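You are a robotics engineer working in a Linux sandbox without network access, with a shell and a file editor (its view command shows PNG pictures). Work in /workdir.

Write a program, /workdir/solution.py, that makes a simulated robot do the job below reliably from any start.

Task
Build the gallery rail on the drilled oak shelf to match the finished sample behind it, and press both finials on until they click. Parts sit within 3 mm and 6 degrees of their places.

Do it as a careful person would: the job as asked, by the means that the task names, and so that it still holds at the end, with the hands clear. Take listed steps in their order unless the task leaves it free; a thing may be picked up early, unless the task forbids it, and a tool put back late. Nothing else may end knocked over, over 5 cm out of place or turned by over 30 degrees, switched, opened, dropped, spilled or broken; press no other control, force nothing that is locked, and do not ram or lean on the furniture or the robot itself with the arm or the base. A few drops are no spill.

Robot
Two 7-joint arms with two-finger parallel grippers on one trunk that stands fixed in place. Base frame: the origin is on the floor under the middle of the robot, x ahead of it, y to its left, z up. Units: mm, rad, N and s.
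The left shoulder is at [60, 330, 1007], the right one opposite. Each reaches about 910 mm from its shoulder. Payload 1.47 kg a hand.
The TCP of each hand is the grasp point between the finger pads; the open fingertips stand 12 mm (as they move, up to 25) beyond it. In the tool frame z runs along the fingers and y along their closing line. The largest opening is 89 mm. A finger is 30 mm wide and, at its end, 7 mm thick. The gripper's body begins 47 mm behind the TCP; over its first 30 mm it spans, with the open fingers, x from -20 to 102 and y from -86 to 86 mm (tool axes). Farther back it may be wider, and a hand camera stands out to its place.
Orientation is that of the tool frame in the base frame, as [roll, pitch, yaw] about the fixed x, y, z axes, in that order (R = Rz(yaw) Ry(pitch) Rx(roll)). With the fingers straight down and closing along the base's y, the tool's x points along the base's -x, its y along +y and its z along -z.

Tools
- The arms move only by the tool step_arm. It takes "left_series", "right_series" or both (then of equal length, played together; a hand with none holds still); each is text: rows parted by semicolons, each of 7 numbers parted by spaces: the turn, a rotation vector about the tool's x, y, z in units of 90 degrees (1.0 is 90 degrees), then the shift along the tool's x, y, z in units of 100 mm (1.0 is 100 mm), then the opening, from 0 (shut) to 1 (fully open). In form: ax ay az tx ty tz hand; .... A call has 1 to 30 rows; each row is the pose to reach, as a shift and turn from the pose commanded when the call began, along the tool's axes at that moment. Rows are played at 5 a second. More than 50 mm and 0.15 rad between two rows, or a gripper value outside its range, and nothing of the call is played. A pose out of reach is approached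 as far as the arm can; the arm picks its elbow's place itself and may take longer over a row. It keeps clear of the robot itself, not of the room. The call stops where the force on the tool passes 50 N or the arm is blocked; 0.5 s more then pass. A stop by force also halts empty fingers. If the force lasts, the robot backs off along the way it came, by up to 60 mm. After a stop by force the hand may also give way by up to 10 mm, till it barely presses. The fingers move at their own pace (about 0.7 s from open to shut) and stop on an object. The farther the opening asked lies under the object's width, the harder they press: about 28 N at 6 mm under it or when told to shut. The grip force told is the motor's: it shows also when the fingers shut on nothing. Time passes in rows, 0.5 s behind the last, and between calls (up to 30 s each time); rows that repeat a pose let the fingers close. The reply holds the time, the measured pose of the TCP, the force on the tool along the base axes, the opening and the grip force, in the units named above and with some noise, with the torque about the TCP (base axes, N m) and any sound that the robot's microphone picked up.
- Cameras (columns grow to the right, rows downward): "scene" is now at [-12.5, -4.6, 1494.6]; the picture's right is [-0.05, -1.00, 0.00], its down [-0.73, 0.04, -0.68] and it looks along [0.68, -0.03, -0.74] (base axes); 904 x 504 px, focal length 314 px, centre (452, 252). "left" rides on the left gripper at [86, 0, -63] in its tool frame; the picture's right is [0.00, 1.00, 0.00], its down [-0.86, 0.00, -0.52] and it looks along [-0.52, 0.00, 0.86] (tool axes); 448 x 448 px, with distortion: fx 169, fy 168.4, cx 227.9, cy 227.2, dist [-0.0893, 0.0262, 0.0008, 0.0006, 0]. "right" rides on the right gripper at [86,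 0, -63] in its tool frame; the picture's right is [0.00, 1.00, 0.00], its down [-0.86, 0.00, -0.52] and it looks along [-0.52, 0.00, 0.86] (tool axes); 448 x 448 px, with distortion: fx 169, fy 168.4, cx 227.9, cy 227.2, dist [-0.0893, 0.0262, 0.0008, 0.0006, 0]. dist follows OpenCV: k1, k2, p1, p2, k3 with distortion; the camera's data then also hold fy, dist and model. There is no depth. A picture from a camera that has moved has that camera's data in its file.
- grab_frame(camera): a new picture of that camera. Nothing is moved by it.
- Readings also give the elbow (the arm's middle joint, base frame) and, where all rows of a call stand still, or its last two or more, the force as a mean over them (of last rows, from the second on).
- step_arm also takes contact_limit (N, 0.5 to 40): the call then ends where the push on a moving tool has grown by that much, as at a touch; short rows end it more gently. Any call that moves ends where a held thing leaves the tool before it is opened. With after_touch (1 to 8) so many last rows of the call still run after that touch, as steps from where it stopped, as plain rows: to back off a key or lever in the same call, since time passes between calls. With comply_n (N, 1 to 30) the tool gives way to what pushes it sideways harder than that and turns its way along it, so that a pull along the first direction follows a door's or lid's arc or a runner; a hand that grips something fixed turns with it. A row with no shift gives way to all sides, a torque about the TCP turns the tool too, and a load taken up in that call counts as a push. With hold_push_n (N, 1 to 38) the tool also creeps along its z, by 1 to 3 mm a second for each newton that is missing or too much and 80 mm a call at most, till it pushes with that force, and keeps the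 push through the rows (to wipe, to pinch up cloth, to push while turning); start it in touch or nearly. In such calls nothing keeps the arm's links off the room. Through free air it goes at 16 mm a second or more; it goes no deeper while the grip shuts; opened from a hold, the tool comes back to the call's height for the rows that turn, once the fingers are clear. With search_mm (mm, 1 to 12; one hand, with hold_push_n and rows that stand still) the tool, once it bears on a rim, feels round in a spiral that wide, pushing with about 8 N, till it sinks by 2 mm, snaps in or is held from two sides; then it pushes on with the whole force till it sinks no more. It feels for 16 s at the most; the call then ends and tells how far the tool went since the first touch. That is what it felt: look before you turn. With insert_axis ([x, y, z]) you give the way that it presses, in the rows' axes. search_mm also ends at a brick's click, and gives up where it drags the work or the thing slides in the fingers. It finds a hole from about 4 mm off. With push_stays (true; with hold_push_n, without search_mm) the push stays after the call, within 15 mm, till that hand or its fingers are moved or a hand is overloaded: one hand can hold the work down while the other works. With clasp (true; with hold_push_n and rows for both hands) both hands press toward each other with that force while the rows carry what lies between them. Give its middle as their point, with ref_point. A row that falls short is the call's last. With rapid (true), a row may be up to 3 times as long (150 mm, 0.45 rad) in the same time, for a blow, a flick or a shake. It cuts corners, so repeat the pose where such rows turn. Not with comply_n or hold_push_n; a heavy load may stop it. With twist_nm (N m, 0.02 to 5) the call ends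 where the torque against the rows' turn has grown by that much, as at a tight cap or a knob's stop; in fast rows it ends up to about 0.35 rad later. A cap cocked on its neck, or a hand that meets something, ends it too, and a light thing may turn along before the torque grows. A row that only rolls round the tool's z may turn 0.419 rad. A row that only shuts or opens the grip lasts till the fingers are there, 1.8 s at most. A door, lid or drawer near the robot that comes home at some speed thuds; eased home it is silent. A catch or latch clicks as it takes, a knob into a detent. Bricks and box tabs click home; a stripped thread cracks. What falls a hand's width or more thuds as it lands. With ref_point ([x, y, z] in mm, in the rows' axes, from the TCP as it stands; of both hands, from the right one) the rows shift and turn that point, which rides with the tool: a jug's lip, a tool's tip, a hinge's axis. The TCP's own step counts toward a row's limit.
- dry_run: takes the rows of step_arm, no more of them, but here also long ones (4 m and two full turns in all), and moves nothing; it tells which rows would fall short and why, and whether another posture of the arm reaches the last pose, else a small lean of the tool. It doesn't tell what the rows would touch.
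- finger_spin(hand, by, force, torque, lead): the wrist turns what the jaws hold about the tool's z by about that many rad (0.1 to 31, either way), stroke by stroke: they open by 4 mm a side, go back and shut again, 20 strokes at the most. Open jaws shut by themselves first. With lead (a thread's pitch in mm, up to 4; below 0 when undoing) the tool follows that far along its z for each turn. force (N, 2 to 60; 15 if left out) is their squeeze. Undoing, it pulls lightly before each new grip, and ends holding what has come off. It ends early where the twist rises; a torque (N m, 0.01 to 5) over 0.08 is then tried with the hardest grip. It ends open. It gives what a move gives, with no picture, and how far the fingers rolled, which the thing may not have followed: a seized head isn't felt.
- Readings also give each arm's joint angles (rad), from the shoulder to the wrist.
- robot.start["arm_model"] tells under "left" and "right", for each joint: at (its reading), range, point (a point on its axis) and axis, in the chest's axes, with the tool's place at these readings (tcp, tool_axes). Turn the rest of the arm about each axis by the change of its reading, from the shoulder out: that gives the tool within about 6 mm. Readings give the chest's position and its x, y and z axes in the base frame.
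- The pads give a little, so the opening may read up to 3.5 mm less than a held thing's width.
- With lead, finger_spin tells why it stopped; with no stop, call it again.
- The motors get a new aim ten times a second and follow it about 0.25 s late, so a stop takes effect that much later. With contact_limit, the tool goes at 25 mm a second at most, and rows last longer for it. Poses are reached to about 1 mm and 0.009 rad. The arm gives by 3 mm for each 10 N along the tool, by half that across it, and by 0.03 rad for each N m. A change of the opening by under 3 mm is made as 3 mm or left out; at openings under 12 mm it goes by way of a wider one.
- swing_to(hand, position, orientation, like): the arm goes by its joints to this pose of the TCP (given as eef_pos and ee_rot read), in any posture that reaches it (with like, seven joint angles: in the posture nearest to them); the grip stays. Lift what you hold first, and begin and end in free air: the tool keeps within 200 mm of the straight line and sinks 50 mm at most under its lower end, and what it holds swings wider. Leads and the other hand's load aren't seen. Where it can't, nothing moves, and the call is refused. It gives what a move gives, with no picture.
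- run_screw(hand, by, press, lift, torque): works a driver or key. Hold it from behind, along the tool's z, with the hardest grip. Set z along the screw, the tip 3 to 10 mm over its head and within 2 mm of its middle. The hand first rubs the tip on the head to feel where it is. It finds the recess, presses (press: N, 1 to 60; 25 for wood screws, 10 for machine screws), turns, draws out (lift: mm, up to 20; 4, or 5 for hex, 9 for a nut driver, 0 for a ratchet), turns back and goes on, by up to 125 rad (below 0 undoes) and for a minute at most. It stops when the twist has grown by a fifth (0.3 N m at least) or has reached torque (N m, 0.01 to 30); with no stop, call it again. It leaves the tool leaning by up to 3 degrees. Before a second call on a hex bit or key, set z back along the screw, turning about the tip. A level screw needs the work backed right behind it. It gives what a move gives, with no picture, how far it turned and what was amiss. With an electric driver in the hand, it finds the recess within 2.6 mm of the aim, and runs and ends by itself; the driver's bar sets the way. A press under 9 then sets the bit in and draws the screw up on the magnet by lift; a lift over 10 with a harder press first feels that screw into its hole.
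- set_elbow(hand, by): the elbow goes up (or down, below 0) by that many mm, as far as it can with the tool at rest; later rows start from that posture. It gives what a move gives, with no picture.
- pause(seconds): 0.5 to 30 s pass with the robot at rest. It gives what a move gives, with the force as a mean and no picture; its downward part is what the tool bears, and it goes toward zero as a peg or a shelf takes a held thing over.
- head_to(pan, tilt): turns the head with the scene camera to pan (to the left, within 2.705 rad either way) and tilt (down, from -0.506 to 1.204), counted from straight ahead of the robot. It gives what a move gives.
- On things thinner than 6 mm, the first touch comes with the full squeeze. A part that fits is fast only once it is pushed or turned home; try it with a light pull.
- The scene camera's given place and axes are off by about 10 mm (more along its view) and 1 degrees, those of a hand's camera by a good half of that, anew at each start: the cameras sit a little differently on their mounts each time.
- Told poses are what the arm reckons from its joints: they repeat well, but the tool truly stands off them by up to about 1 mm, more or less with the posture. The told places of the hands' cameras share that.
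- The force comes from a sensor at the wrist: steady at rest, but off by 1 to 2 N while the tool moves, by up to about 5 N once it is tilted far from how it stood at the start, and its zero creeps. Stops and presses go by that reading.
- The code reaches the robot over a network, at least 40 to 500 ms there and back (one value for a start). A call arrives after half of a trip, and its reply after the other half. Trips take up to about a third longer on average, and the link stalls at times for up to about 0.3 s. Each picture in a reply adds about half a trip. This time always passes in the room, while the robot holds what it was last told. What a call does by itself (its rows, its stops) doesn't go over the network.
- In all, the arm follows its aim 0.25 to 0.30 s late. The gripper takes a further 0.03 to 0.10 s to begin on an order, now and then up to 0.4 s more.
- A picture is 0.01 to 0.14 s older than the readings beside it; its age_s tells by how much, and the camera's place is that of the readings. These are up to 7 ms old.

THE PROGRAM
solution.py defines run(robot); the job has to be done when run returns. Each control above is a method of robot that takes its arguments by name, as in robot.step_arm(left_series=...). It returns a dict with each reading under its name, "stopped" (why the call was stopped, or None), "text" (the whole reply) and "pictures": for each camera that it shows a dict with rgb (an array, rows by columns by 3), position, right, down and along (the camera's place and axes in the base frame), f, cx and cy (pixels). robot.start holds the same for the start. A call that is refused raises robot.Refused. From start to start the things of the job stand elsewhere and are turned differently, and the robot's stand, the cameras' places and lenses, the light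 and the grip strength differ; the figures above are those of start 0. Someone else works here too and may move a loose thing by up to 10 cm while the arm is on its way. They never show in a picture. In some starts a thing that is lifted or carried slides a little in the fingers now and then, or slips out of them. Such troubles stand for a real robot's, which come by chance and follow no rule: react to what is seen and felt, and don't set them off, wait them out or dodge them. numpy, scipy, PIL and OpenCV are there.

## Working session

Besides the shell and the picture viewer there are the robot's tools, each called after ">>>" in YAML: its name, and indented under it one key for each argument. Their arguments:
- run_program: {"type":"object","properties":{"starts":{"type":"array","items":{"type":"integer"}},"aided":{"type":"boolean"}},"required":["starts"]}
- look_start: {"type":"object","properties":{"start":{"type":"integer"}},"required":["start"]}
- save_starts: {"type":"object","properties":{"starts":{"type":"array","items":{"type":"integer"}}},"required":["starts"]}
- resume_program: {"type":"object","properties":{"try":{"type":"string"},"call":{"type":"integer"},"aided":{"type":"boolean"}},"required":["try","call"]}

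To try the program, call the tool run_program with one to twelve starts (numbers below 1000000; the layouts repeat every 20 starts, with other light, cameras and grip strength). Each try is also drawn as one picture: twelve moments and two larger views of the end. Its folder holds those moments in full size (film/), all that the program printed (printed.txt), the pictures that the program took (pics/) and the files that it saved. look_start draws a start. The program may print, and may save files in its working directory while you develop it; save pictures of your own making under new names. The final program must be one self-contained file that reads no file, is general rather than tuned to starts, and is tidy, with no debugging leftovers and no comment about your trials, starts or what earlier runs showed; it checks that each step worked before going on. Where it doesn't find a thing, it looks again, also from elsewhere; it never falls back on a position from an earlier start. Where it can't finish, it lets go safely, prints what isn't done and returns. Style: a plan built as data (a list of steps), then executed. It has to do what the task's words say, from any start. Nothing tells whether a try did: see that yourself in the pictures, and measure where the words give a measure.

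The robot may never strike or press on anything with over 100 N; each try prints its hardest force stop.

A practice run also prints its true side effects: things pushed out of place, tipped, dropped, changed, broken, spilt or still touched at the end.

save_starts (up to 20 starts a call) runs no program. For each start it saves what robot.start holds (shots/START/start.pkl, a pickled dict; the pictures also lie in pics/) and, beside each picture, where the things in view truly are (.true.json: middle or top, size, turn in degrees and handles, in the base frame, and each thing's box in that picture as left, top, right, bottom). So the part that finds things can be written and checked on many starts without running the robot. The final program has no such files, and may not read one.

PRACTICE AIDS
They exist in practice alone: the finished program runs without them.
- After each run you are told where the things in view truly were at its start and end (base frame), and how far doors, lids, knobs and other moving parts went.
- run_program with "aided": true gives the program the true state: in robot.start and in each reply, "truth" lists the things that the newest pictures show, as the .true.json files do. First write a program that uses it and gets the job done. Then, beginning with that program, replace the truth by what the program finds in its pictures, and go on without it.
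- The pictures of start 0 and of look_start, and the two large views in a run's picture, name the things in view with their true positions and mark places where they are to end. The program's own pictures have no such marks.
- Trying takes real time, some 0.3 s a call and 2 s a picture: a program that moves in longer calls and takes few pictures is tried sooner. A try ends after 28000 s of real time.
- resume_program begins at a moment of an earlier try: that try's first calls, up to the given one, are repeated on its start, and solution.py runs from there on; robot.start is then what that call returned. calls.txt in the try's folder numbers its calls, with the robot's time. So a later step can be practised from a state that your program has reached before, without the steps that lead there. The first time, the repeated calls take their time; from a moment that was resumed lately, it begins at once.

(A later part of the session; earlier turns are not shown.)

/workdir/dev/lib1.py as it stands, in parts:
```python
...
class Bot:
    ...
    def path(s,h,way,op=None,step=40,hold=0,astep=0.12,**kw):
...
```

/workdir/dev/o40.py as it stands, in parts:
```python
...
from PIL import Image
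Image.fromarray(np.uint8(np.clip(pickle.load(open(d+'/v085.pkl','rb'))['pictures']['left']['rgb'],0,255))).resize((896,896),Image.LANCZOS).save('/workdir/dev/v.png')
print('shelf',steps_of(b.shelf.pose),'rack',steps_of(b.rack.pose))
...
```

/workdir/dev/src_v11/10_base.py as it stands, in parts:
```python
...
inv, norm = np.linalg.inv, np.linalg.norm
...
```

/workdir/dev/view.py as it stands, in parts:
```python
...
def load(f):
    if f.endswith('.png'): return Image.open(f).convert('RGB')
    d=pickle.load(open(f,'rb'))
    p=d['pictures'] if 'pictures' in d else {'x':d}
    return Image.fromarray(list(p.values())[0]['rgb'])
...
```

View /workdir/runs/044_start470/film.png

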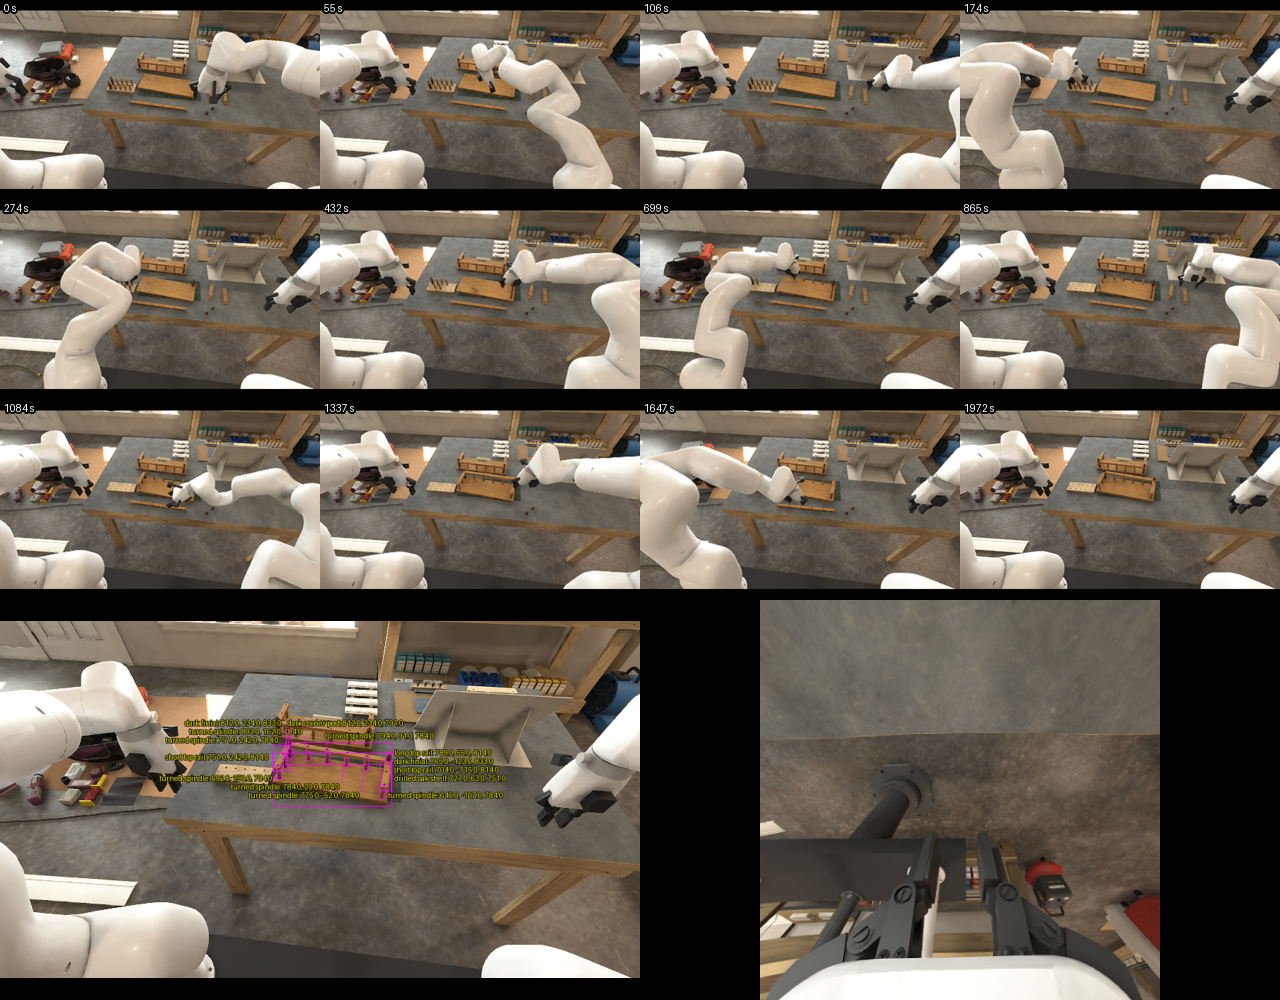

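>>> run_program:
  starts: [480,481,482,483,484,485,486,487,488,489]

```text
start 480: the program ran to its end; ended at 1013 s after 567 calls; force stops 0; side effects: none; picture: runs/045_start480/film.png
truly, at the start (base frame, mm): drilled oak shelf middle [745.0, -10.0, 751.0], turned -90.0 degrees; turned spindle middle [676.0, 371.0, 781.0], turned -90.0 degrees; turned spindle middle [676.0, 335.0, 781.0], turned -90.0 degrees; turned spindle middle [676.0, 299.0, 781.0], turned -90.0 degrees; turned spindle middle [676.0, 263.0, 781.0], turned -90.0 degrees; turned spindle middle [724.0, 371.0, 781.0], turned -90.0 degrees; turned spindle middle [724.0, 335.0, 781.0], turned -90.0 degrees; turned spindle middle [724.0, 299.0, 781.0], turned -90.0 degrees; turned spindle middle [724.0, 263.0, 781.0], turned -90.0 degrees; dark corner post middle [676.0, 407.0, 788.0], turned -90.0 degrees; short top rail middle [755.0, -305.0, 747.0], turned -81.0 degrees; dark corner post middle [724.0, 407.0, 788.0], turned -90.0 degrees; short top rail middle [716.0, -395.0, 747.0], turned -108.0 degrees; long top rail middle [561.0, -3.0, 747.0], turned -90.0 degrees; dark finial middle [597.0, -241.0, 752.0], turned -67.0 degrees; dark finial middle [640.0, -312.0, 752.0], turned -112.0 degrees
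truly, at the end (base frame, mm): drilled oak shelf middle [745.0, -10.0, 751.0], turned -90.0 degrees; turned spindle middle [683.0, 26.0, 784.0], turned -120.0 degrees; turned spindle middle [683.0, -46.0, 784.0], turned -168.0 degrees; turned spindle middle [683.0, -118.0, 784.0], turned -179.0 degrees; turned spindle middle [745.0, 170.0, 784.0], turned -160.0 degrees; turned spindle middle [805.0, 170.0, 784.0], turned -148.0 degrees; turned spindle middle [683.0, 98.0, 784.0], turned -159.0 degrees; dark corner post middle [683.0, -190.0, 791.0], turned -79.0 degrees; short top rail middle [745.0, -190.0, 814.0], turned -90.0 degrees; dark corner post middle [683.0, 170.0, 791.0], turned -109.0 degrees; short top rail middle [745.0, 170.0, 814.0], turned -90.0 degrees; long top rail middle [683.0, -10.0, 814.0], turned -90.0 degrees; dark finial middle [683.0, 170.0, 833.0], turned -57.0 degrees; dark finial middle [683.0, -190.0, 833.0], turned -84.0 degrees

start 481: the program ran to its end; ended at 1062 s after 610 calls; force stops 0; side effects: none; picture: runs/045_start481/film.png
truly, at the start (base frame, mm): drilled oak shelf middle [745.0, 90.0, 751.0], turned -90.0 degrees; turned spindle middle [676.0, 471.0, 781.0], turned -90.0 degrees; turned spindle middle [676.0, 435.0, 781.0], turned -90.0 degrees; turned spindle middle [676.0, 399.0, 781.0], turned -90.0 degrees; turned spindle middle [676.0, 363.0, 781.0], turned -90.0 degrees; turned spindle middle [724.0, 471.0, 781.0], turned -90.0 degrees; turned spindle middle [724.0, 435.0, 781.0], turned -90.0 degrees; turned spindle middle [724.0, 399.0, 781.0], turned -90.0 degrees; turned spindle middle [724.0, 363.0, 781.0], turned -90.0 degrees; dark corner post middle [676.0,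 507.0, 788.0], turned -90.0 degrees; short top rail middle [771.0, -196.0, 747.0], turned -86.0 degrees; dark corner post middle [724.0, 507.0, 788.0], turned -90.0 degrees; short top rail middle [750.0, -282.0, 747.0], turned -103.0 degrees; long top rail middle [581.0, 51.0, 747.0], turned -88.0 degrees; dark finial middle [566.0, -199.0, 752.0], turned -85.0 degrees; dark finial middle [608.0, -247.0, 749.0], turned -154.0 degrees
truly, at the end (base frame, mm): drilled oak shelf middle [745.0, 90.0, 751.0], turned -90.0 degrees; turned spindle middle [805.0, 270.0, 784.0], turned -101.0 degrees; turned spindle middle [683.0, 198.0, 784.0], turned -149.0 degrees; turned spindle middle [683.0, 126.0, 784.0], turned -159.0 degrees; turned spindle middle [683.0, 54.0, 784.0], turned -159.0 degrees; turned spindle middle [745.0, 270.0, 784.0], turned -160.0 degrees; turned spindle middle [683.0, -18.0, 784.0], turned -168.0 degrees; dark corner post middle [683.0, -90.0, 791.0], turned 180.0 degrees; short top rail middle [745.0, -90.0, 814.0], turned -90.0 degrees; dark corner post middle [683.0, 270.0, 791.0], turned -109.0 degrees; short top rail middle [745.0, 270.0, 814.0], turned -90.0 degrees; long top rail middle [683.0, 90.0, 814.0], turned -90.0 degrees; dark finial middle [683.0, -90.0, 833.0], turned -73.0 degrees; dark finial middle [683.0, 270.0, 833.0], turned 123.0 degrees

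start 482: the program ran to its end; ended at 1229 s after 637 calls; force stops 0; side effects: none; picture: runs/045_start482/film.png
truly, at the start (base frame, mm): drilled oak shelf middle [745.0, 90.0, 751.0], turned -90.0 degrees; turned spindle middle [676.0, 471.0, 781.0], turned -90.0 degrees; turned spindle middle [676.0, 435.0, 781.0], turned -90.0 degrees; turned spindle middle [676.0, 399.0, 781.0], turned -90.0 degrees; turned spindle middle [676.0, 363.0, 781.0], turned -90.0 degrees; turned spindle middle [724.0, 471.0, 781.0], turned -90.0 degrees; turned spindle middle [724.0, 435.0, 781.0], turned -90.0 degrees; turned spindle middle [724.0, 399.0, 781.0], turned -90.0 degrees; turned spindle middle [724.0, 363.0, 781.0], turned -90.0 degrees; dark corner post middle [676.0, 507.0, 788.0], turned -90.0 degrees; short top rail middle [711.0, -197.0, 747.0], turned -105.0 degrees; dark corner post middle [724.0, 507.0, 788.0], turned -90.0 degrees; short top rail middle [709.0, -291.0, 747.0], turned -82.0 degrees; long top rail middle [593.0, 157.0, 747.0], turned -98.0 degrees; dark finial middle [607.0, -117.0, 749.0], turned -154.0 degrees; dark finial middle [527.0, -240.0, 752.0], turned -66.0 degrees
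truly, at the end (base frame, mm): drilled oak shelf middle [745.0, 90.0, 751.0], turned -90.0 degrees; turned spindle middle [805.0, 270.0, 784.0], turned -102.0 degrees; turned spindle middle [683.0, 198.0, 784.0], turned -148.0 degrees; turned spindle middle [683.0, 126.0, 784.0], turned -158.0 degrees; turned spindle middle [745.0, 270.0, 784.0], turned -160.0 degrees; turned spindle middle [683.0, 54.0, 784.0], turned -158.0 degrees; turned spindle middle [683.0, -18.0, 784.0], turned -168.0 degrees; dark corner post middle [683.0, -90.0, 791.0], turned -177.0 degrees; short top rail middle [745.0, 270.0, 814.0], turned -90.0 degrees; dark corner post middle [683.0, 270.0, 791.0], turned -109.0 degrees; short top rail middle [745.0, -90.0, 814.0], turned -90.0 degrees; long top rail middle [683.0, 89.0, 814.0], turned -90.0 degrees; dark finial middle [683.0, 270.0, 833.0], turned 112.0 degrees; dark finial middle [683.0, -90.0, 833.0], turned -49.0 degrees

start 483: the program ran to its end; ended at 1158 s after 655 calls; force stops 0; side effects: none; picture: runs/045_start483/film.png
truly, at the start (base frame, mm): drilled oak shelf middle [729.0, -3.0, 751.0], turned 99.0 degrees; turned spindle middle [676.0, 421.0, 781.0], turned -90.0 degrees; turned spindle middle [676.0, 385.0, 781.0], turned -90.0 degrees; turned spindle middle [676.0, 349.0, 781.0], turned -90.0 degrees; turned spindle middle [676.0, 313.0, 781.0], turned -90.0 degrees; turned spindle middle [724.0, 421.0, 781.0], turned -90.0 degrees; turned spindle middle [724.0, 385.0, 781.0], turned -90.0 degrees; turned spindle middle [724.0, 349.0, 781.0], turned -90.0 degrees; turned spindle middle [724.0, 313.0, 781.0], turned -90.0 degrees; dark corner post middle [676.0, 457.0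, 788.0], turned -90.0 degrees; short top rail middle [739.0, -263.0, 747.0], turned -91.0 degrees; dark corner post middle [724.0, 457.0, 788.0], turned -90.0 degrees; short top rail middle [763.0, -344.0, 747.0], turned -60.0 degrees; long top rail middle [551.0, -8.0, 747.0], turned -100.0 degrees; dark finial middle [556.0, -226.0, 752.0], turned -85.0 degrees; dark finial middle [554.0, -267.0, 752.0], turned -83.0 degrees
truly, at the end (base frame, mm): drilled oak shelf middle [711.0, -6.0, 751.0], turned 101.0 degrees; turned spindle middle [752.0, 111.0, 784.0], turned -121.0 degrees; turned spindle middle [765.0, 40.0, 784.0], turned -158.0 degrees; turned spindle middle [792.0, -101.0, 784.0], turned -165.0 degrees; turned spindle middle [685.0, -195.0, 784.0], turned 171.0 degrees; turned spindle middle [677.0, 170.0, 784.0], turned -120.0 degrees; turned spindle middle [618.0, 159.0, 784.0], turned -158.0 degrees; turned spindle middle [778.0, -30.0, 784.0], turned -169.0 degrees; turned spindle middle [744.0, -183.0, 784.0], turned -158.0 degrees; dark corner post middle [805.0, -172.0, 791.0], turned 158.0 degrees; short top rail middle [677.0, 171.0, 814.0], turned 101.0 degrees; short top rail middle [744.0, -184.0, 814.0], turned 101.0 degrees; long top rail middle [771.0, 5.0, 814.0], turned -79.0 degrees; dark finial middle [738.0, 182.0, 833.0], turned -66.0 degrees; dark finial middle [805.0, -172.0, 833.0], turned -121.0 degrees

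start 484: the program ran to its end; ended at 1574 s after 1031 calls; force stops 0; side effects: none; picture: runs/045_start484/film.png
truly, at the start (base frame, mm): drilled oak shelf middle [745.0, -60.0, 751.0], turned -90.0 degrees; turned spindle middle [676.0, 321.0, 781.0], turned -90.0 degrees; turned spindle middle [676.0, 285.0, 781.0], turned -90.0 degrees; turned spindle middle [676.0, 249.0, 781.0], turned -90.0 degrees; turned spindle middle [676.0, 213.0, 781.0], turned -90.0 degrees; turned spindle middle [724.0, 321.0, 781.0], turned -90.0 degrees; turned spindle middle [724.0, 285.0, 781.0], turned -90.0 degrees; turned spindle middle [724.0, 249.0, 781.0], turned -90.0 degrees; turned spindle middle [724.0, 213.0, 781.0], turned -90.0 degrees; dark corner post middle [676.0, 357.0, 788.0], turned -90.0 degrees; short top rail middle [707.0, -355.0, 747.0], turned -95.0 degrees; dark corner post middle [724.0, 357.0, 788.0], turned -90.0 degrees; short top rail middle [726.0, -436.0, 747.0], turned -85.0 degrees; long top rail middle [586.0, -122.0, 747.0], turned 74.0 degrees; dark finial middle [556.0, -357.0, 752.0], turned -90.0 degrees; dark finial middle [559.0, -401.0, 752.0], turned -94.0 degrees
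truly, at the end (base frame, mm): drilled oak shelf middle [745.0, -60.0, 751.0], turned -90.0 degrees; turned spindle middle [683.0, -168.0, 784.0], turned -70.0 degrees; turned spindle middle [683.0, 48.0, 784.0], turned -159.0 degrees; turned spindle middle [683.0, -24.0, 784.0], turned -60.0 degrees; turned spindle middle [683.0, -96.0, 784.0], turned -60.0 degrees; dark corner post middle [683.0, -240.0, 791.0], turned -77.0 degrees; short top rail middle [745.0, 120.0, 814.0], turned -90.0 degrees; dark corner post middle [683.0, 120.0, 791.0], turned -110.0 degrees; short top rail middle [745.0, -240.0, 814.0], turned -90.0 degrees; long top rail middle [683.0, -60.0, 814.0], turned 90.0 degrees; dark finial middle [683.0, 120.0, 833.0], turned -117.0 degrees; dark finial middle [683.0, -240.0, 833.0], turned 17.0 degrees
Mishap: the spindle slipped out of the fingers.
Mishap: the spindle did not stay where it was put.
Mishap: the spindle is not where it was.

start 485: the program ran to its end; ended at 1270 s after 682 calls; force stops 0; side effects: none; picture: runs/045_start485/film.png
truly, at the start (base frame, mm): drilled oak shelf middle [745.0, -10.0, 751.0], turned -90.0 degrees; turned spindle middle [676.0, 371.0, 781.0], turned -90.0 degrees; turned spindle middle [676.0, 335.0, 781.0], turned -90.0 degrees; turned spindle middle [676.0, 299.0, 781.0], turned -90.0 degrees; turned spindle middle [676.0, 263.0, 781.0], turned -90.0 degrees; turned spindle middle [724.0, 371.0, 781.0], turned -90.0 degrees; turned spindle middle [724.0, 335.0, 781.0], turned -90.0 degrees; turned spindle middle [724.0, 299.0, 781.0], turned -90.0 degrees; turned spindle middle [724.0, 263.0, 781.0], turned -90.0 degrees; dark corner post middle [676.0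, 407.0, 788.0], turned -90.0 degrees; short top rail middle [734.0, -303.0, 747.0], turned 95.0 degrees; dark corner post middle [724.0, 407.0, 788.0], turned -90.0 degrees; short top rail middle [762.0, -400.0, 747.0], turned -96.0 degrees; long top rail middle [562.0, 50.0, 747.0], turned -103.0 degrees; dark finial middle [546.0, -184.0, 752.0], turned -93.0 degrees; dark finial middle [568.0, -327.0, 752.0], turned -93.0 degrees
truly, at the end (base frame, mm): drilled oak shelf middle [745.0, -10.0, 751.0], turned -90.0 degrees; turned spindle middle [683.0, 26.0, 784.0], turned -120.0 degrees; turned spindle middle [683.0, -46.0, 784.0], turned -170.0 degrees; turned spindle middle [683.0, -118.0, 784.0], turned -175.0 degrees; turned spindle middle [745.0, 170.0, 784.0], turned -160.0 degrees; turned spindle middle [683.0, 98.0, 784.0], turned -159.0 degrees; dark corner post middle [683.0, -190.0, 791.0], turned -80.0 degrees; short top rail middle [745.0, 170.0, 814.0], turned -90.0 degrees; dark corner post middle [683.0, 170.0, 791.0], turned -111.0 degrees; short top rail middle [745.0, -190.0, 814.0], turned -90.0 degrees; long top rail middle [683.0, -10.0, 814.0], turned -90.0 degrees; dark finial middle [683.0, -190.0, 833.0], turned -26.0 degrees; dark finial middle [683.0, 170.0, 833.0], turned 6.0 degrees
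Mishap: the short rail slipped out of the fingers.

start 486: the program ran to its end; ended at 1096 s after 610 calls; force stops 0; side effects: none; picture: runs/045_start486/film.png
truly, at the start (base frame, mm): drilled oak shelf middle [745.0, 40.0, 751.0], turned -90.0 degrees; turned spindle middle [676.0, 421.0, 781.0], turned -90.0 degrees; turned spindle middle [676.0, 385.0, 781.0], turned -90.0 degrees; turned spindle middle [676.0, 349.0, 781.0], turned -90.0 degrees; turned spindle middle [676.0, 313.0, 781.0], turned -90.0 degrees; turned spindle middle [724.0, 421.0, 781.0], turned -90.0 degrees; turned spindle middle [724.0, 385.0, 781.0], turned -90.0 degrees; turned spindle middle [724.0, 349.0, 781.0], turned -90.0 degrees; turned spindle middle [724.0, 313.0, 781.0], turned -90.0 degrees; dark corner post middle [676.0, 457.0, 788.0], turned -90.0 degrees; short top rail middle [770.0, -212.0, 747.0], turned -86.0 degrees; dark corner post middle [724.0, 457.0, 788.0], turned -90.0 degrees; short top rail middle [686.0, -365.0, 747.0], turned 48.0 degrees; long top rail middle [570.0, -11.0, 747.0], turned -95.0 degrees; dark finial middle [644.0, -253.0, 752.0], turned -89.0 degrees; dark finial middle [562.0, -300.0, 752.0], turned -61.0 degrees
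truly, at the end (base frame, mm): drilled oak shelf middle [745.0, 40.0, 751.0], turned -90.0 degrees; turned spindle middle [745.0, 220.0, 784.0], turned -160.0 degrees; turned spindle middle [805.0, 220.0, 784.0], turned -149.0 degrees; turned spindle middle [683.0, -68.0, 784.0], turned -170.0 degrees; turned spindle middle [683.0, 148.0, 784.0], turned -160.0 degrees; turned spindle middle [683.0, 76.0, 784.0], turned -160.0 degrees; turned spindle middle [683.0, 4.0, 784.0], turned -170.0 degrees; dark corner post middle [683.0, 220.0, 791.0], turned -111.0 degrees; short top rail middle [745.0, -140.0, 814.0], turned -90.0 degrees; dark corner post middle [683.0, -140.0, 791.0], turned -121.0 degrees; short top rail middle [745.0, 220.0, 814.0], turned -90.0 degrees; long top rail middle [683.0, 40.0, 814.0], turned -90.0 degrees; dark finial middle [683.0, -140.0, 833.0], turned -59.0 degrees; dark finial middle [683.0, 220.0, 833.0], turned 5.0 degrees

start 487: the program ran to its end; ended at 1113 s after 611 calls; force stops 0; side effects: none; picture: runs/045_start487/film.png
truly, at the start (base frame, mm): drilled oak shelf middle [718.0, -48.0, 751.0], turned -96.0 degrees; turned spindle middle [676.0, 371.0, 781.0], turned -90.0 degrees; turned spindle middle [676.0, 335.0, 781.0], turned -90.0 degrees; turned spindle middle [676.0, 299.0, 781.0], turned -90.0 degrees; turned spindle middle [676.0, 263.0, 781.0], turned -90.0 degrees; turned spindle middle [724.0, 371.0, 781.0], turned -90.0 degrees; turned spindle middle [724.0, 335.0, 781.0], turned -90.0 degrees; turned spindle middle [724.0, 299.0, 781.0], turned -90.0 degrees; turned spindle middle [724.0, 263.0, 781.0], turned -90.0 degrees; dark corner post middle [676.0, 407.0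, 788.0], turned -90.0 degrees; short top rail middle [688.0, -297.0, 747.0], turned -90.0 degrees; dark corner post middle [724.0, 407.0, 788.0], turned -90.0 degrees; short top rail middle [700.0, -360.0, 747.0], turned -100.0 degrees; long top rail middle [543.0, 1.0, 747.0], turned 89.0 degrees; dark finial middle [575.0, -236.0, 749.0], turned -30.0 degrees; dark finial middle [575.0, -291.0, 752.0], turned -106.0 degrees
truly, at the end (base frame, mm): drilled oak shelf middle [718.0, -48.0, 751.0], turned -96.0 degrees; turned spindle middle [659.0, -6.0, 784.0], turned -115.0 degrees; turned spindle middle [652.0, -77.0, 784.0], turned -174.0 degrees; turned spindle middle [645.0, -149.0, 784.0], turned -175.0 degrees; turned spindle middle [735.0, 131.0, 784.0], turned -166.0 degrees; turned spindle middle [795.0, 125.0, 784.0], turned -155.0 degrees; turned spindle middle [667.0, 66.0, 784.0], turned -165.0 degrees; dark corner post middle [638.0, -221.0, 791.0], turned -85.0 degrees; short top rail middle [735.0, 131.0, 814.0], turned -96.0 degrees; dark corner post middle [674.0, 137.0, 791.0], turned -117.0 degrees; short top rail middle [700.0, -227.0, 814.0], turned -96.0 degrees; long top rail middle [656.0, -41.0, 814.0], turned 84.0 degrees; dark finial middle [674.0, 137.0, 833.0], turned 116.0 degrees; dark finial middle [638.0, -221.0, 833.0], turned -113.0 degrees
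Mishap: the short rail slipped out of the fingers.

start 488: the program ran to its end; ended at 983 s after 626 calls; force stops 0; side effects: none; picture: runs/045_start488/film.png
truly, at the start (base frame, mm): drilled oak shelf middle [745.0, -10.0, 751.0], turned -90.0 degrees; turned spindle middle [676.0, 371.0, 781.0], turned -90.0 degrees; turned spindle middle [676.0, 335.0, 781.0], turned -90.0 degrees; turned spindle middle [676.0, 299.0, 781.0], turned -90.0 degrees; turned spindle middle [676.0, 263.0, 781.0], turned -90.0 degrees; turned spindle middle [724.0, 371.0, 781.0], turned -90.0 degrees; turned spindle middle [724.0, 335.0, 781.0], turned -90.0 degrees; turned spindle middle [724.0, 299.0, 781.0], turned -90.0 degrees; turned spindle middle [724.0, 263.0, 781.0], turned -90.0 degrees; dark corner post middle [676.0, 407.0, 788.0], turned -90.0 degrees; short top rail middle [716.0, -287.0, 747.0], turned -95.0 degrees; dark corner post middle [724.0, 407.0, 788.0], turned -90.0 degrees; short top rail middle [738.0, -386.0, 747.0], turned -104.0 degrees; long top rail middle [579.0, -50.0, 747.0], turned -94.0 degrees; dark finial middle [607.0, -307.0, 752.0], turned -98.0 degrees; dark finial middle [530.0, -323.0, 752.0], turned -58.0 degrees
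truly, at the end (base frame, mm): drilled oak shelf middle [745.0, -10.0, 751.0], turned -90.0 degrees; turned spindle middle [683.0, 26.0, 784.0], turned -120.0 degrees; turned spindle middle [683.0, -46.0, 784.0], turned -169.0 degrees; turned spindle middle [683.0, -118.0, 784.0], turned -178.0 degrees; turned spindle middle [745.0, 170.0, 784.0], turned -160.0 degrees; turned spindle middle [805.0, 170.0, 784.0], turned -149.0 degrees; turned spindle middle [683.0, 98.0, 784.0], turned -159.0 degrees; dark corner post middle [683.0, -190.0, 791.0], turned -80.0 degrees; short top rail middle [745.0, -190.0, 814.0], turned -90.0 degrees; dark corner post middle [683.0, 170.0, 791.0], turned -110.0 degrees; short top rail middle [745.0, 170.0, 814.0], turned -90.0 degrees; long top rail middle [683.0, -10.0, 814.0], turned -90.0 degrees; dark finial middle [683.0, -190.0, 833.0], turned -18.0 degrees; dark finial middle [683.0, 170.0, 833.0], turned 16.0 degrees
Mishap: the left arm did not get where it was sent.

start 489: the program ran to its end; ended at 1065 s after 537 calls; force stops 0; side effects: none; picture: runs/045_start489/film.png
truly, at the start (base frame, mm): drilled oak shelf middle [745.0, -10.0, 751.0], turned -90.0 degrees; turned spindle middle [676.0, 371.0, 781.0], turned -90.0 degrees; turned spindle middle [676.0, 335.0, 781.0], turned -90.0 degrees; turned spindle middle [676.0, 299.0, 781.0], turned -90.0 degrees; turned spindle middle [676.0, 263.0, 781.0], turned -90.0 degrees; turned spindle middle [724.0, 371.0, 781.0], turned -90.0 degrees; turned spindle middle [724.0, 335.0, 781.0], turned -90.0 degrees; turned spindle middle [724.0, 299.0, 781.0], turned -90.0 degrees; turned spindle middle [724.0, 263.0, 781.0], turned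 -90.0 degrees; dark corner post middle [676.0, 407.0, 788.0], turned -90.0 degrees; short top rail middle [767.0, -294.0, 747.0], turned -86.0 degrees; dark corner post middle [724.0, 407.0, 788.0], turned -90.0 degrees; short top rail middle [696.0, -412.0, 747.0], turned -53.0 degrees; long top rail middle [605.0, -53.0, 747.0], turned -81.0 degrees; dark finial middle [571.0, -299.0, 752.0], turned -57.0 degrees; dark finial middle [527.0, -287.0, 752.0], turned -85.0 degrees
truly, at the end (base frame, mm): drilled oak shelf middle [745.0, -10.0, 751.0], turned -90.0 degrees; turned spindle middle [683.0, 26.0, 784.0], turned -120.0 degrees; turned spindle middle [683.0, -46.0, 784.0], turned -169.0 degrees; turned spindle middle [683.0, -118.0, 784.0], turned -179.0 degrees; turned spindle middle [745.0, 170.0, 784.0], turned -160.0 degrees; turned spindle middle [805.0, 170.0, 784.0], turned -149.0 degrees; turned spindle middle [683.0, 98.0, 784.0], turned -159.0 degrees; dark corner post middle [683.0, -190.0, 791.0], turned -80.0 degrees; short top rail middle [745.0, -190.0, 814.0], turned -90.0 degrees; dark corner post middle [683.0, 170.0, 791.0], turned -110.0 degrees; short top rail middle [744.0, 170.0, 814.0], turned -90.0 degrees; long top rail middle [683.0, -10.0, 814.0], turned -90.0 degrees; dark finial middle [683.0, -190.0, 833.0], turned 32.0 degrees; dark finial middle [683.0, 170.0, 833.0], turned -60.0 degrees
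```

```bash
cd /workdir; md5sum solution.py runs/045_start48*/solution.py; ls runs | tail -11; ls runs/045_start484; ls runs/045_start484/pics | tail -8; ls runs/045_start484/film; for d in runs/045_start48*; do echo "== $d: $(cat $d/printed.txt | tr '\n' ' ')"; done; tail -5 runs/045_start484/calls.txt | cut -c1-300
```

```text
e15371214354e14061486d1625ed5085  solution.py
e15371214354e14061486d1625ed5085  runs/045_start480/solution.py
e15371214354e14061486d1625ed5085  runs/045_start481/solution.py
e15371214354e14061486d1625ed5085  runs/045_start482/solution.py
e15371214354e14061486d1625ed5085  runs/045_start483/solution.py
e15371214354e14061486d1625ed5085  runs/045_start484/solution.py
e15371214354e14061486d1625ed5085  runs/045_start485/solution.py
e15371214354e14061486d1625ed5085  runs/045_start486/solution.py
e15371214354e14061486d1625ed5085  runs/045_start487/solution.py
e15371214354e14061486d1625ed5085  runs/045_start488/solution.py
e15371214354e14061486d1625ed5085  runs/045_start489/solution.py
044_start470
045_start480
045_start481
045_start482
045_start483
045_start484
045_start485
045_start486
045_start487
045_start488
045_start489
calls.txt
film
film.png
pics
printed.txt
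solution.py
938_right.json
938_right.png
988_right.json
988_right.png
997_right.json
997_right.png
999_right.json
999_right.png
00_0s.png
01_40s.png
02_122s.png
03_181s.png
04_254s.png
05_358s.png
06_553s.png
07_758s.png
08_934s.png
09_1095s.png
10_1352s.png
11_1574s.png
== runs/045_start480: 
== runs/045_start481: 
== runs/045_start482: 
== runs/045_start483: 
== runs/045_start484: Mishap: the spindle slipped out of the fingers. Mishap: the spindle did not stay where it was put. Mishap: the spindle is not where it was. 
== runs/045_start485: Mishap: the short rail slipped out of the fingers. 
== runs/045_start486: 
== runs/045_start487: Mishap: the short rail slipped out of the fingers. 
== runs/045_start488: Mishap: the left arm did not get where it was sent. 
== runs/045_start489: 
1027 1568.7 s step_arm
1028 1570.1 s step_arm
1029 1571.1 s step_arm
1030 1571.9 s step_arm
1031 1574.5 s swing_to
```

```bash
cd /workdir; cat > dev/ends.py <<'EOF'
import sys,glob,json,re,os
import numpy as np, cv2
dirs=sorted(glob.glob(sys.argv[1]))
rows=[]
for d in dirs:
    f=sorted(glob.glob(d+'/film/11_*.png'))[0]
    im=cv2.imread(f)
    print(d,im.shape, len(glob.glob(d+'/pics/*.png')), len(glob.glob(d+'/pics/*true*')))
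    # find the gallery: fixed crop
    c=im[130:330,260:580]
    c=cv2.resize(c,None,fx=2,fy=2,interpolation=cv2.INTER_CUBIC)
    cv2.putText(c,d.split('start')[-1],(5,25),0,0.8,(0,255,255),2)
    rows.append(c)
while len(rows)%3: rows.append(rows[0]*0)
cv2.imwrite('dev/v.png',np.vstack([np.hstack(rows[i:i+3]) for i in range(0,len(rows),3)]))
EOF
python dev/ends.py 'runs/045_start*'; ls runs/045_start480/pics | grep png | sort -n | tail -12; cat runs/045_start480/pics/$(ls runs/045_start480/pics | grep json | sort -n | tail -1)
```

```text
runs/045_start480 (400, 640, 3) 90 0
runs/045_start481 (400, 640, 3) 92 0
runs/045_start482 (400, 640, 3) 97 0
runs/045_start483 (400, 640, 3) 103 0
runs/045_start484 (400, 640, 3) 142 0
runs/045_start485 (400, 640, 3) 109 0
runs/045_start486 (400, 640, 3) 94 0
runs/045_start487 (400, 640, 3) 106 0
runs/045_start488 (400, 640, 3) 101 0
runs/045_start489 (400, 640, 3) 87 0
454_left.png
463_left.png
471_left.png
473_left.png
513_right.png
521_right.png
523_right.png
535_right.png
552_left.png
561_left.png
563_left.png
576_left.png
{"position": [726.9, 145.2, 986.1], "right": [-0.505, -0.8631, 0.0022], "down": [-0.8467, 0.496, 0.1926], "along": [-0.1673, 0.0954, -0.9813], "f": 169.0, "cx": 227.9, "cy": 227.2, "fy": 168.4, "dist": [-0.0893, 0.0262, 0.0008, 0.0006, 0], "model": "radial", "age_s": 0.032}
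```

View /workdir/dev/v.png

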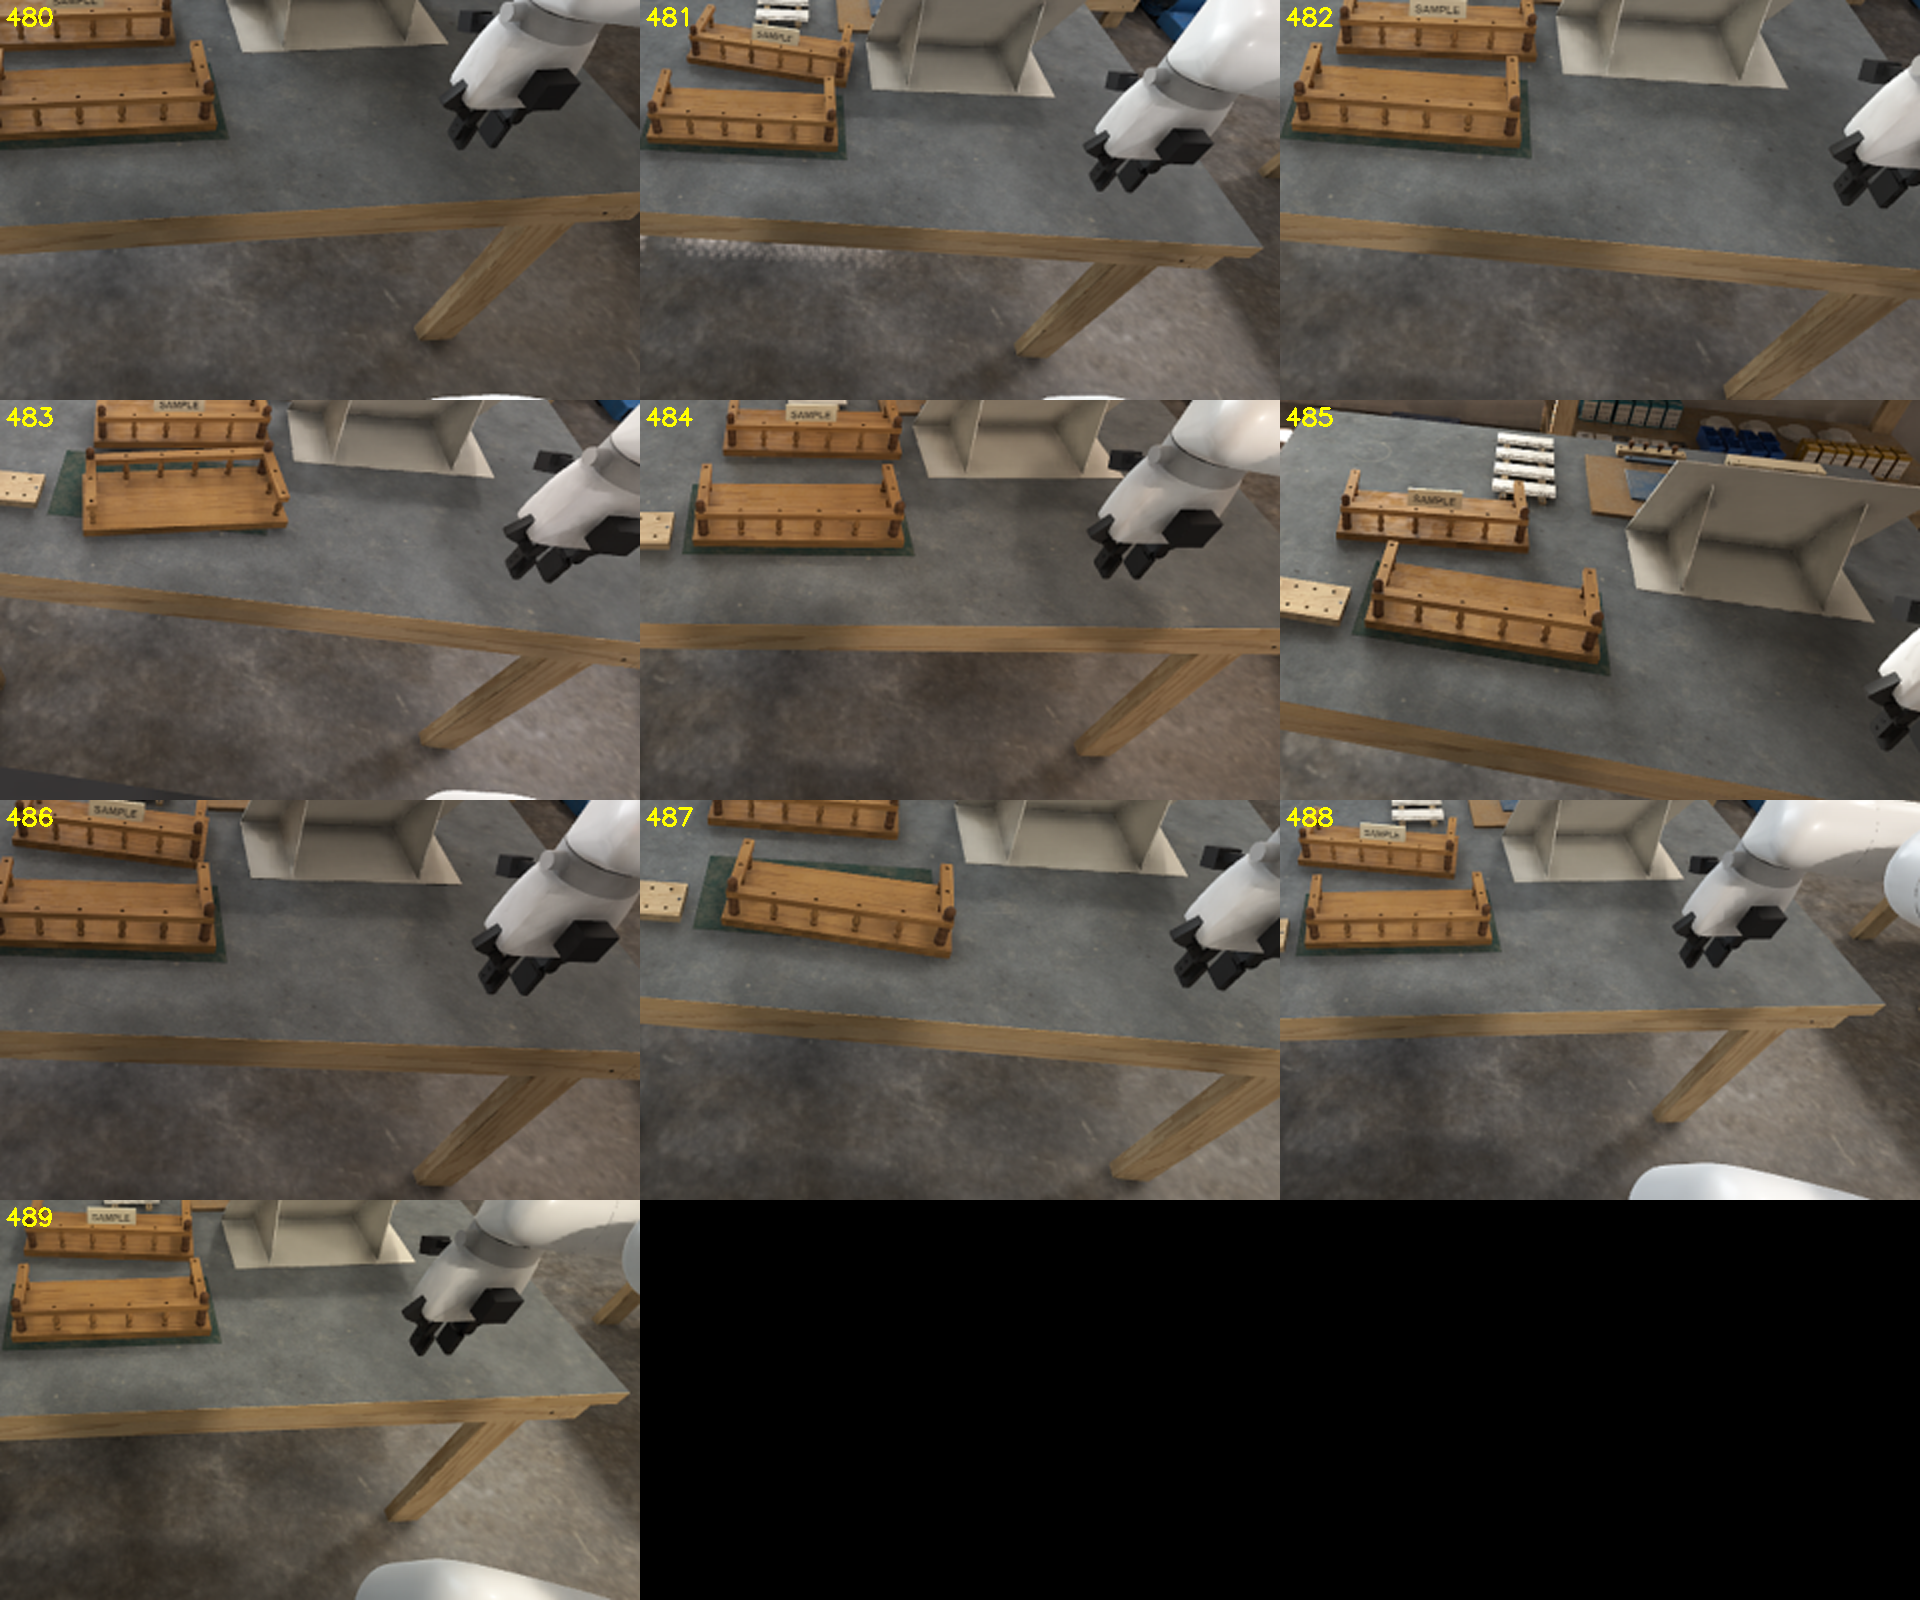

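```bash
cd /workdir; cat > dev/sides.py <<'EOF'
import sys,glob,json,re,os
import numpy as np, cv2
# usage: sides.py prefix  start:x,y,yaw ...
prefix=sys.argv[1]; tiles=[]
def proj(j,P):
    d=P-np.array(j['position']); c=np.stack([d@j['right'],d@j['down'],d@j['along']],-1)
    x,y=c[...,0]/c[...,2],c[...,1]/c[...,2]; k1,k2=j['dist'][:2]; r=x*x+y*y; s=1+r*(k1+r*k2)
    return np.stack([j['f']*x*s+j['cx'],j['fy']*y*s+j['cy']],-1),c[...,2]
for a in sys.argv[2:]:
    s,v=a.split(':'); x,y,t=map(float,v.split(',')); t=np.radians(t+90)
    R=np.array([[np.cos(t),-np.sin(t),0],[np.sin(t),np.cos(t),0],[0,0,1]]); o=np.array([x,y,761.])
    fs=sorted(glob.glob(f'{prefix}_start{s}/pics/*.json'),key=lambda f:int(os.path.basename(f).split('_')[0]))
    fs=[f for f in fs if 'scene' not in f][-14:]
    for side in (-1,1):
        c=o+R@[10,180*side,25]; best=None
        for f in fs:
            j=json.load(open(f)); p,z=proj(j,np.array([c+R@[dx,0,0] for dx in(-60,0,70)]))
            if (z<0).any() or (p<10).any() or (p>438).any(): continue
            d=c-np.array(j['position']); n=np.linalg.norm(d)
            sc=abs(d@R[:,1])/n**1.7-(1 if p[:,1].max()>300 and abs(p[1,0]-228)<90 else 0)
            if best is None or sc>best[0]: best=(sc,f,j)
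        _,f,j=best
        d=c-np.array(j['position']); d/=np.linalg.norm(d); r=R[:,0]-d*(d@R[:,0]); r/=np.linalg.norm(r); dn=np.cross(d,r)
        if dn[2]>0: dn,r=-dn,-r
        u,w=np.meshgrid(np.linspace(-100,100,380),np.linspace(-50,50,190))
        p,_=proj(j,c+u[...,None]*r+w[...,None]*dn)
        im=cv2.remap(cv2.imread(f[:-5]+'.png'),np.float32(p),None,cv2.INTER_CUBIC)
        cv2.putText(im,f'{s} {side:+d} '+os.path.basename(f)[:-5],(3,16),0,0.5,(0,255,255),1); tiles.append(im)
while len(tiles)%4: tiles.append(tiles[0]*0)
cv2.imwrite('dev/v.png',np.vstack([np.hstack(tiles[i:i+4]) for i in range(0,len(tiles),4)]))
EOF
python dev/sides.py runs/045 480:745,-10,-90 481:745,90,-90 482:745,90,-90 483:711,-6,101 484:745,-60,-90 485:745,-10,-90 486:745,40,-90 487:718,-48,-96 488:745,-10,-90 489:745,-10,-90
grep -n -B8 -A3 'did not get where' runs/044_start463/log.txt | cut -c1-260 | head -30
```

```text
38-[c87 v36 t164] refresh finial [ 0.24 -1.26 -1.39 -0.    0.01  7.18] 0.92
39-[c87 v36 t164] refresh finial [ 0.72 -0.6  -0.32 -0.01  0.01 -5.13] 0.91
40-[c87 v36 t164] drawn [713.5   -6.24 750.76] -169.66 [713.84  -5.63 750.76] -171.48
41-[c87 v36 t164] ===== stand a spindle 0.53 left [675.19 312.05 780.51] [59.89 27.    0.  ] grip [-5.69 -9.84 55.31] 29.00 -> [ 686.79 -194.08  783.12] [-39.66  27.01  -0.05]
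42-[c91 v37 t178] refresh rack [ 0.05  0.03 -0.03 -0.14  0.02  0.07] 0.99
43-[c97 v37 t186] gripped 12.80 [-0.2 -0.1  0.2] [-0.19 -0.6   0.27  0.09 -0.13  0.23]
44-[c98 v37 t187]    DEV DROP after row 10
45-[c99 v37 t192] SLID 12.80 7.20 [-0.7  0.5  3.5]
46:[c99 v37 t192] TROUBLE the left arm did not get where it was sent
47-[c102 v38 t197] in hand [ 0.  0.  0. -0.  0.  0.] 0.00 at [626.51 312.27 800.7 ]
48-[c102 v38 t197] in hand, slack [-7.7  -0.51 15.39  1.28  2.97  0.05] 0.65
49-[c104 v39 t199] refresh rack [ 0.08  0.4   0.2  -0.1   0.06  0.05] 0.95
```

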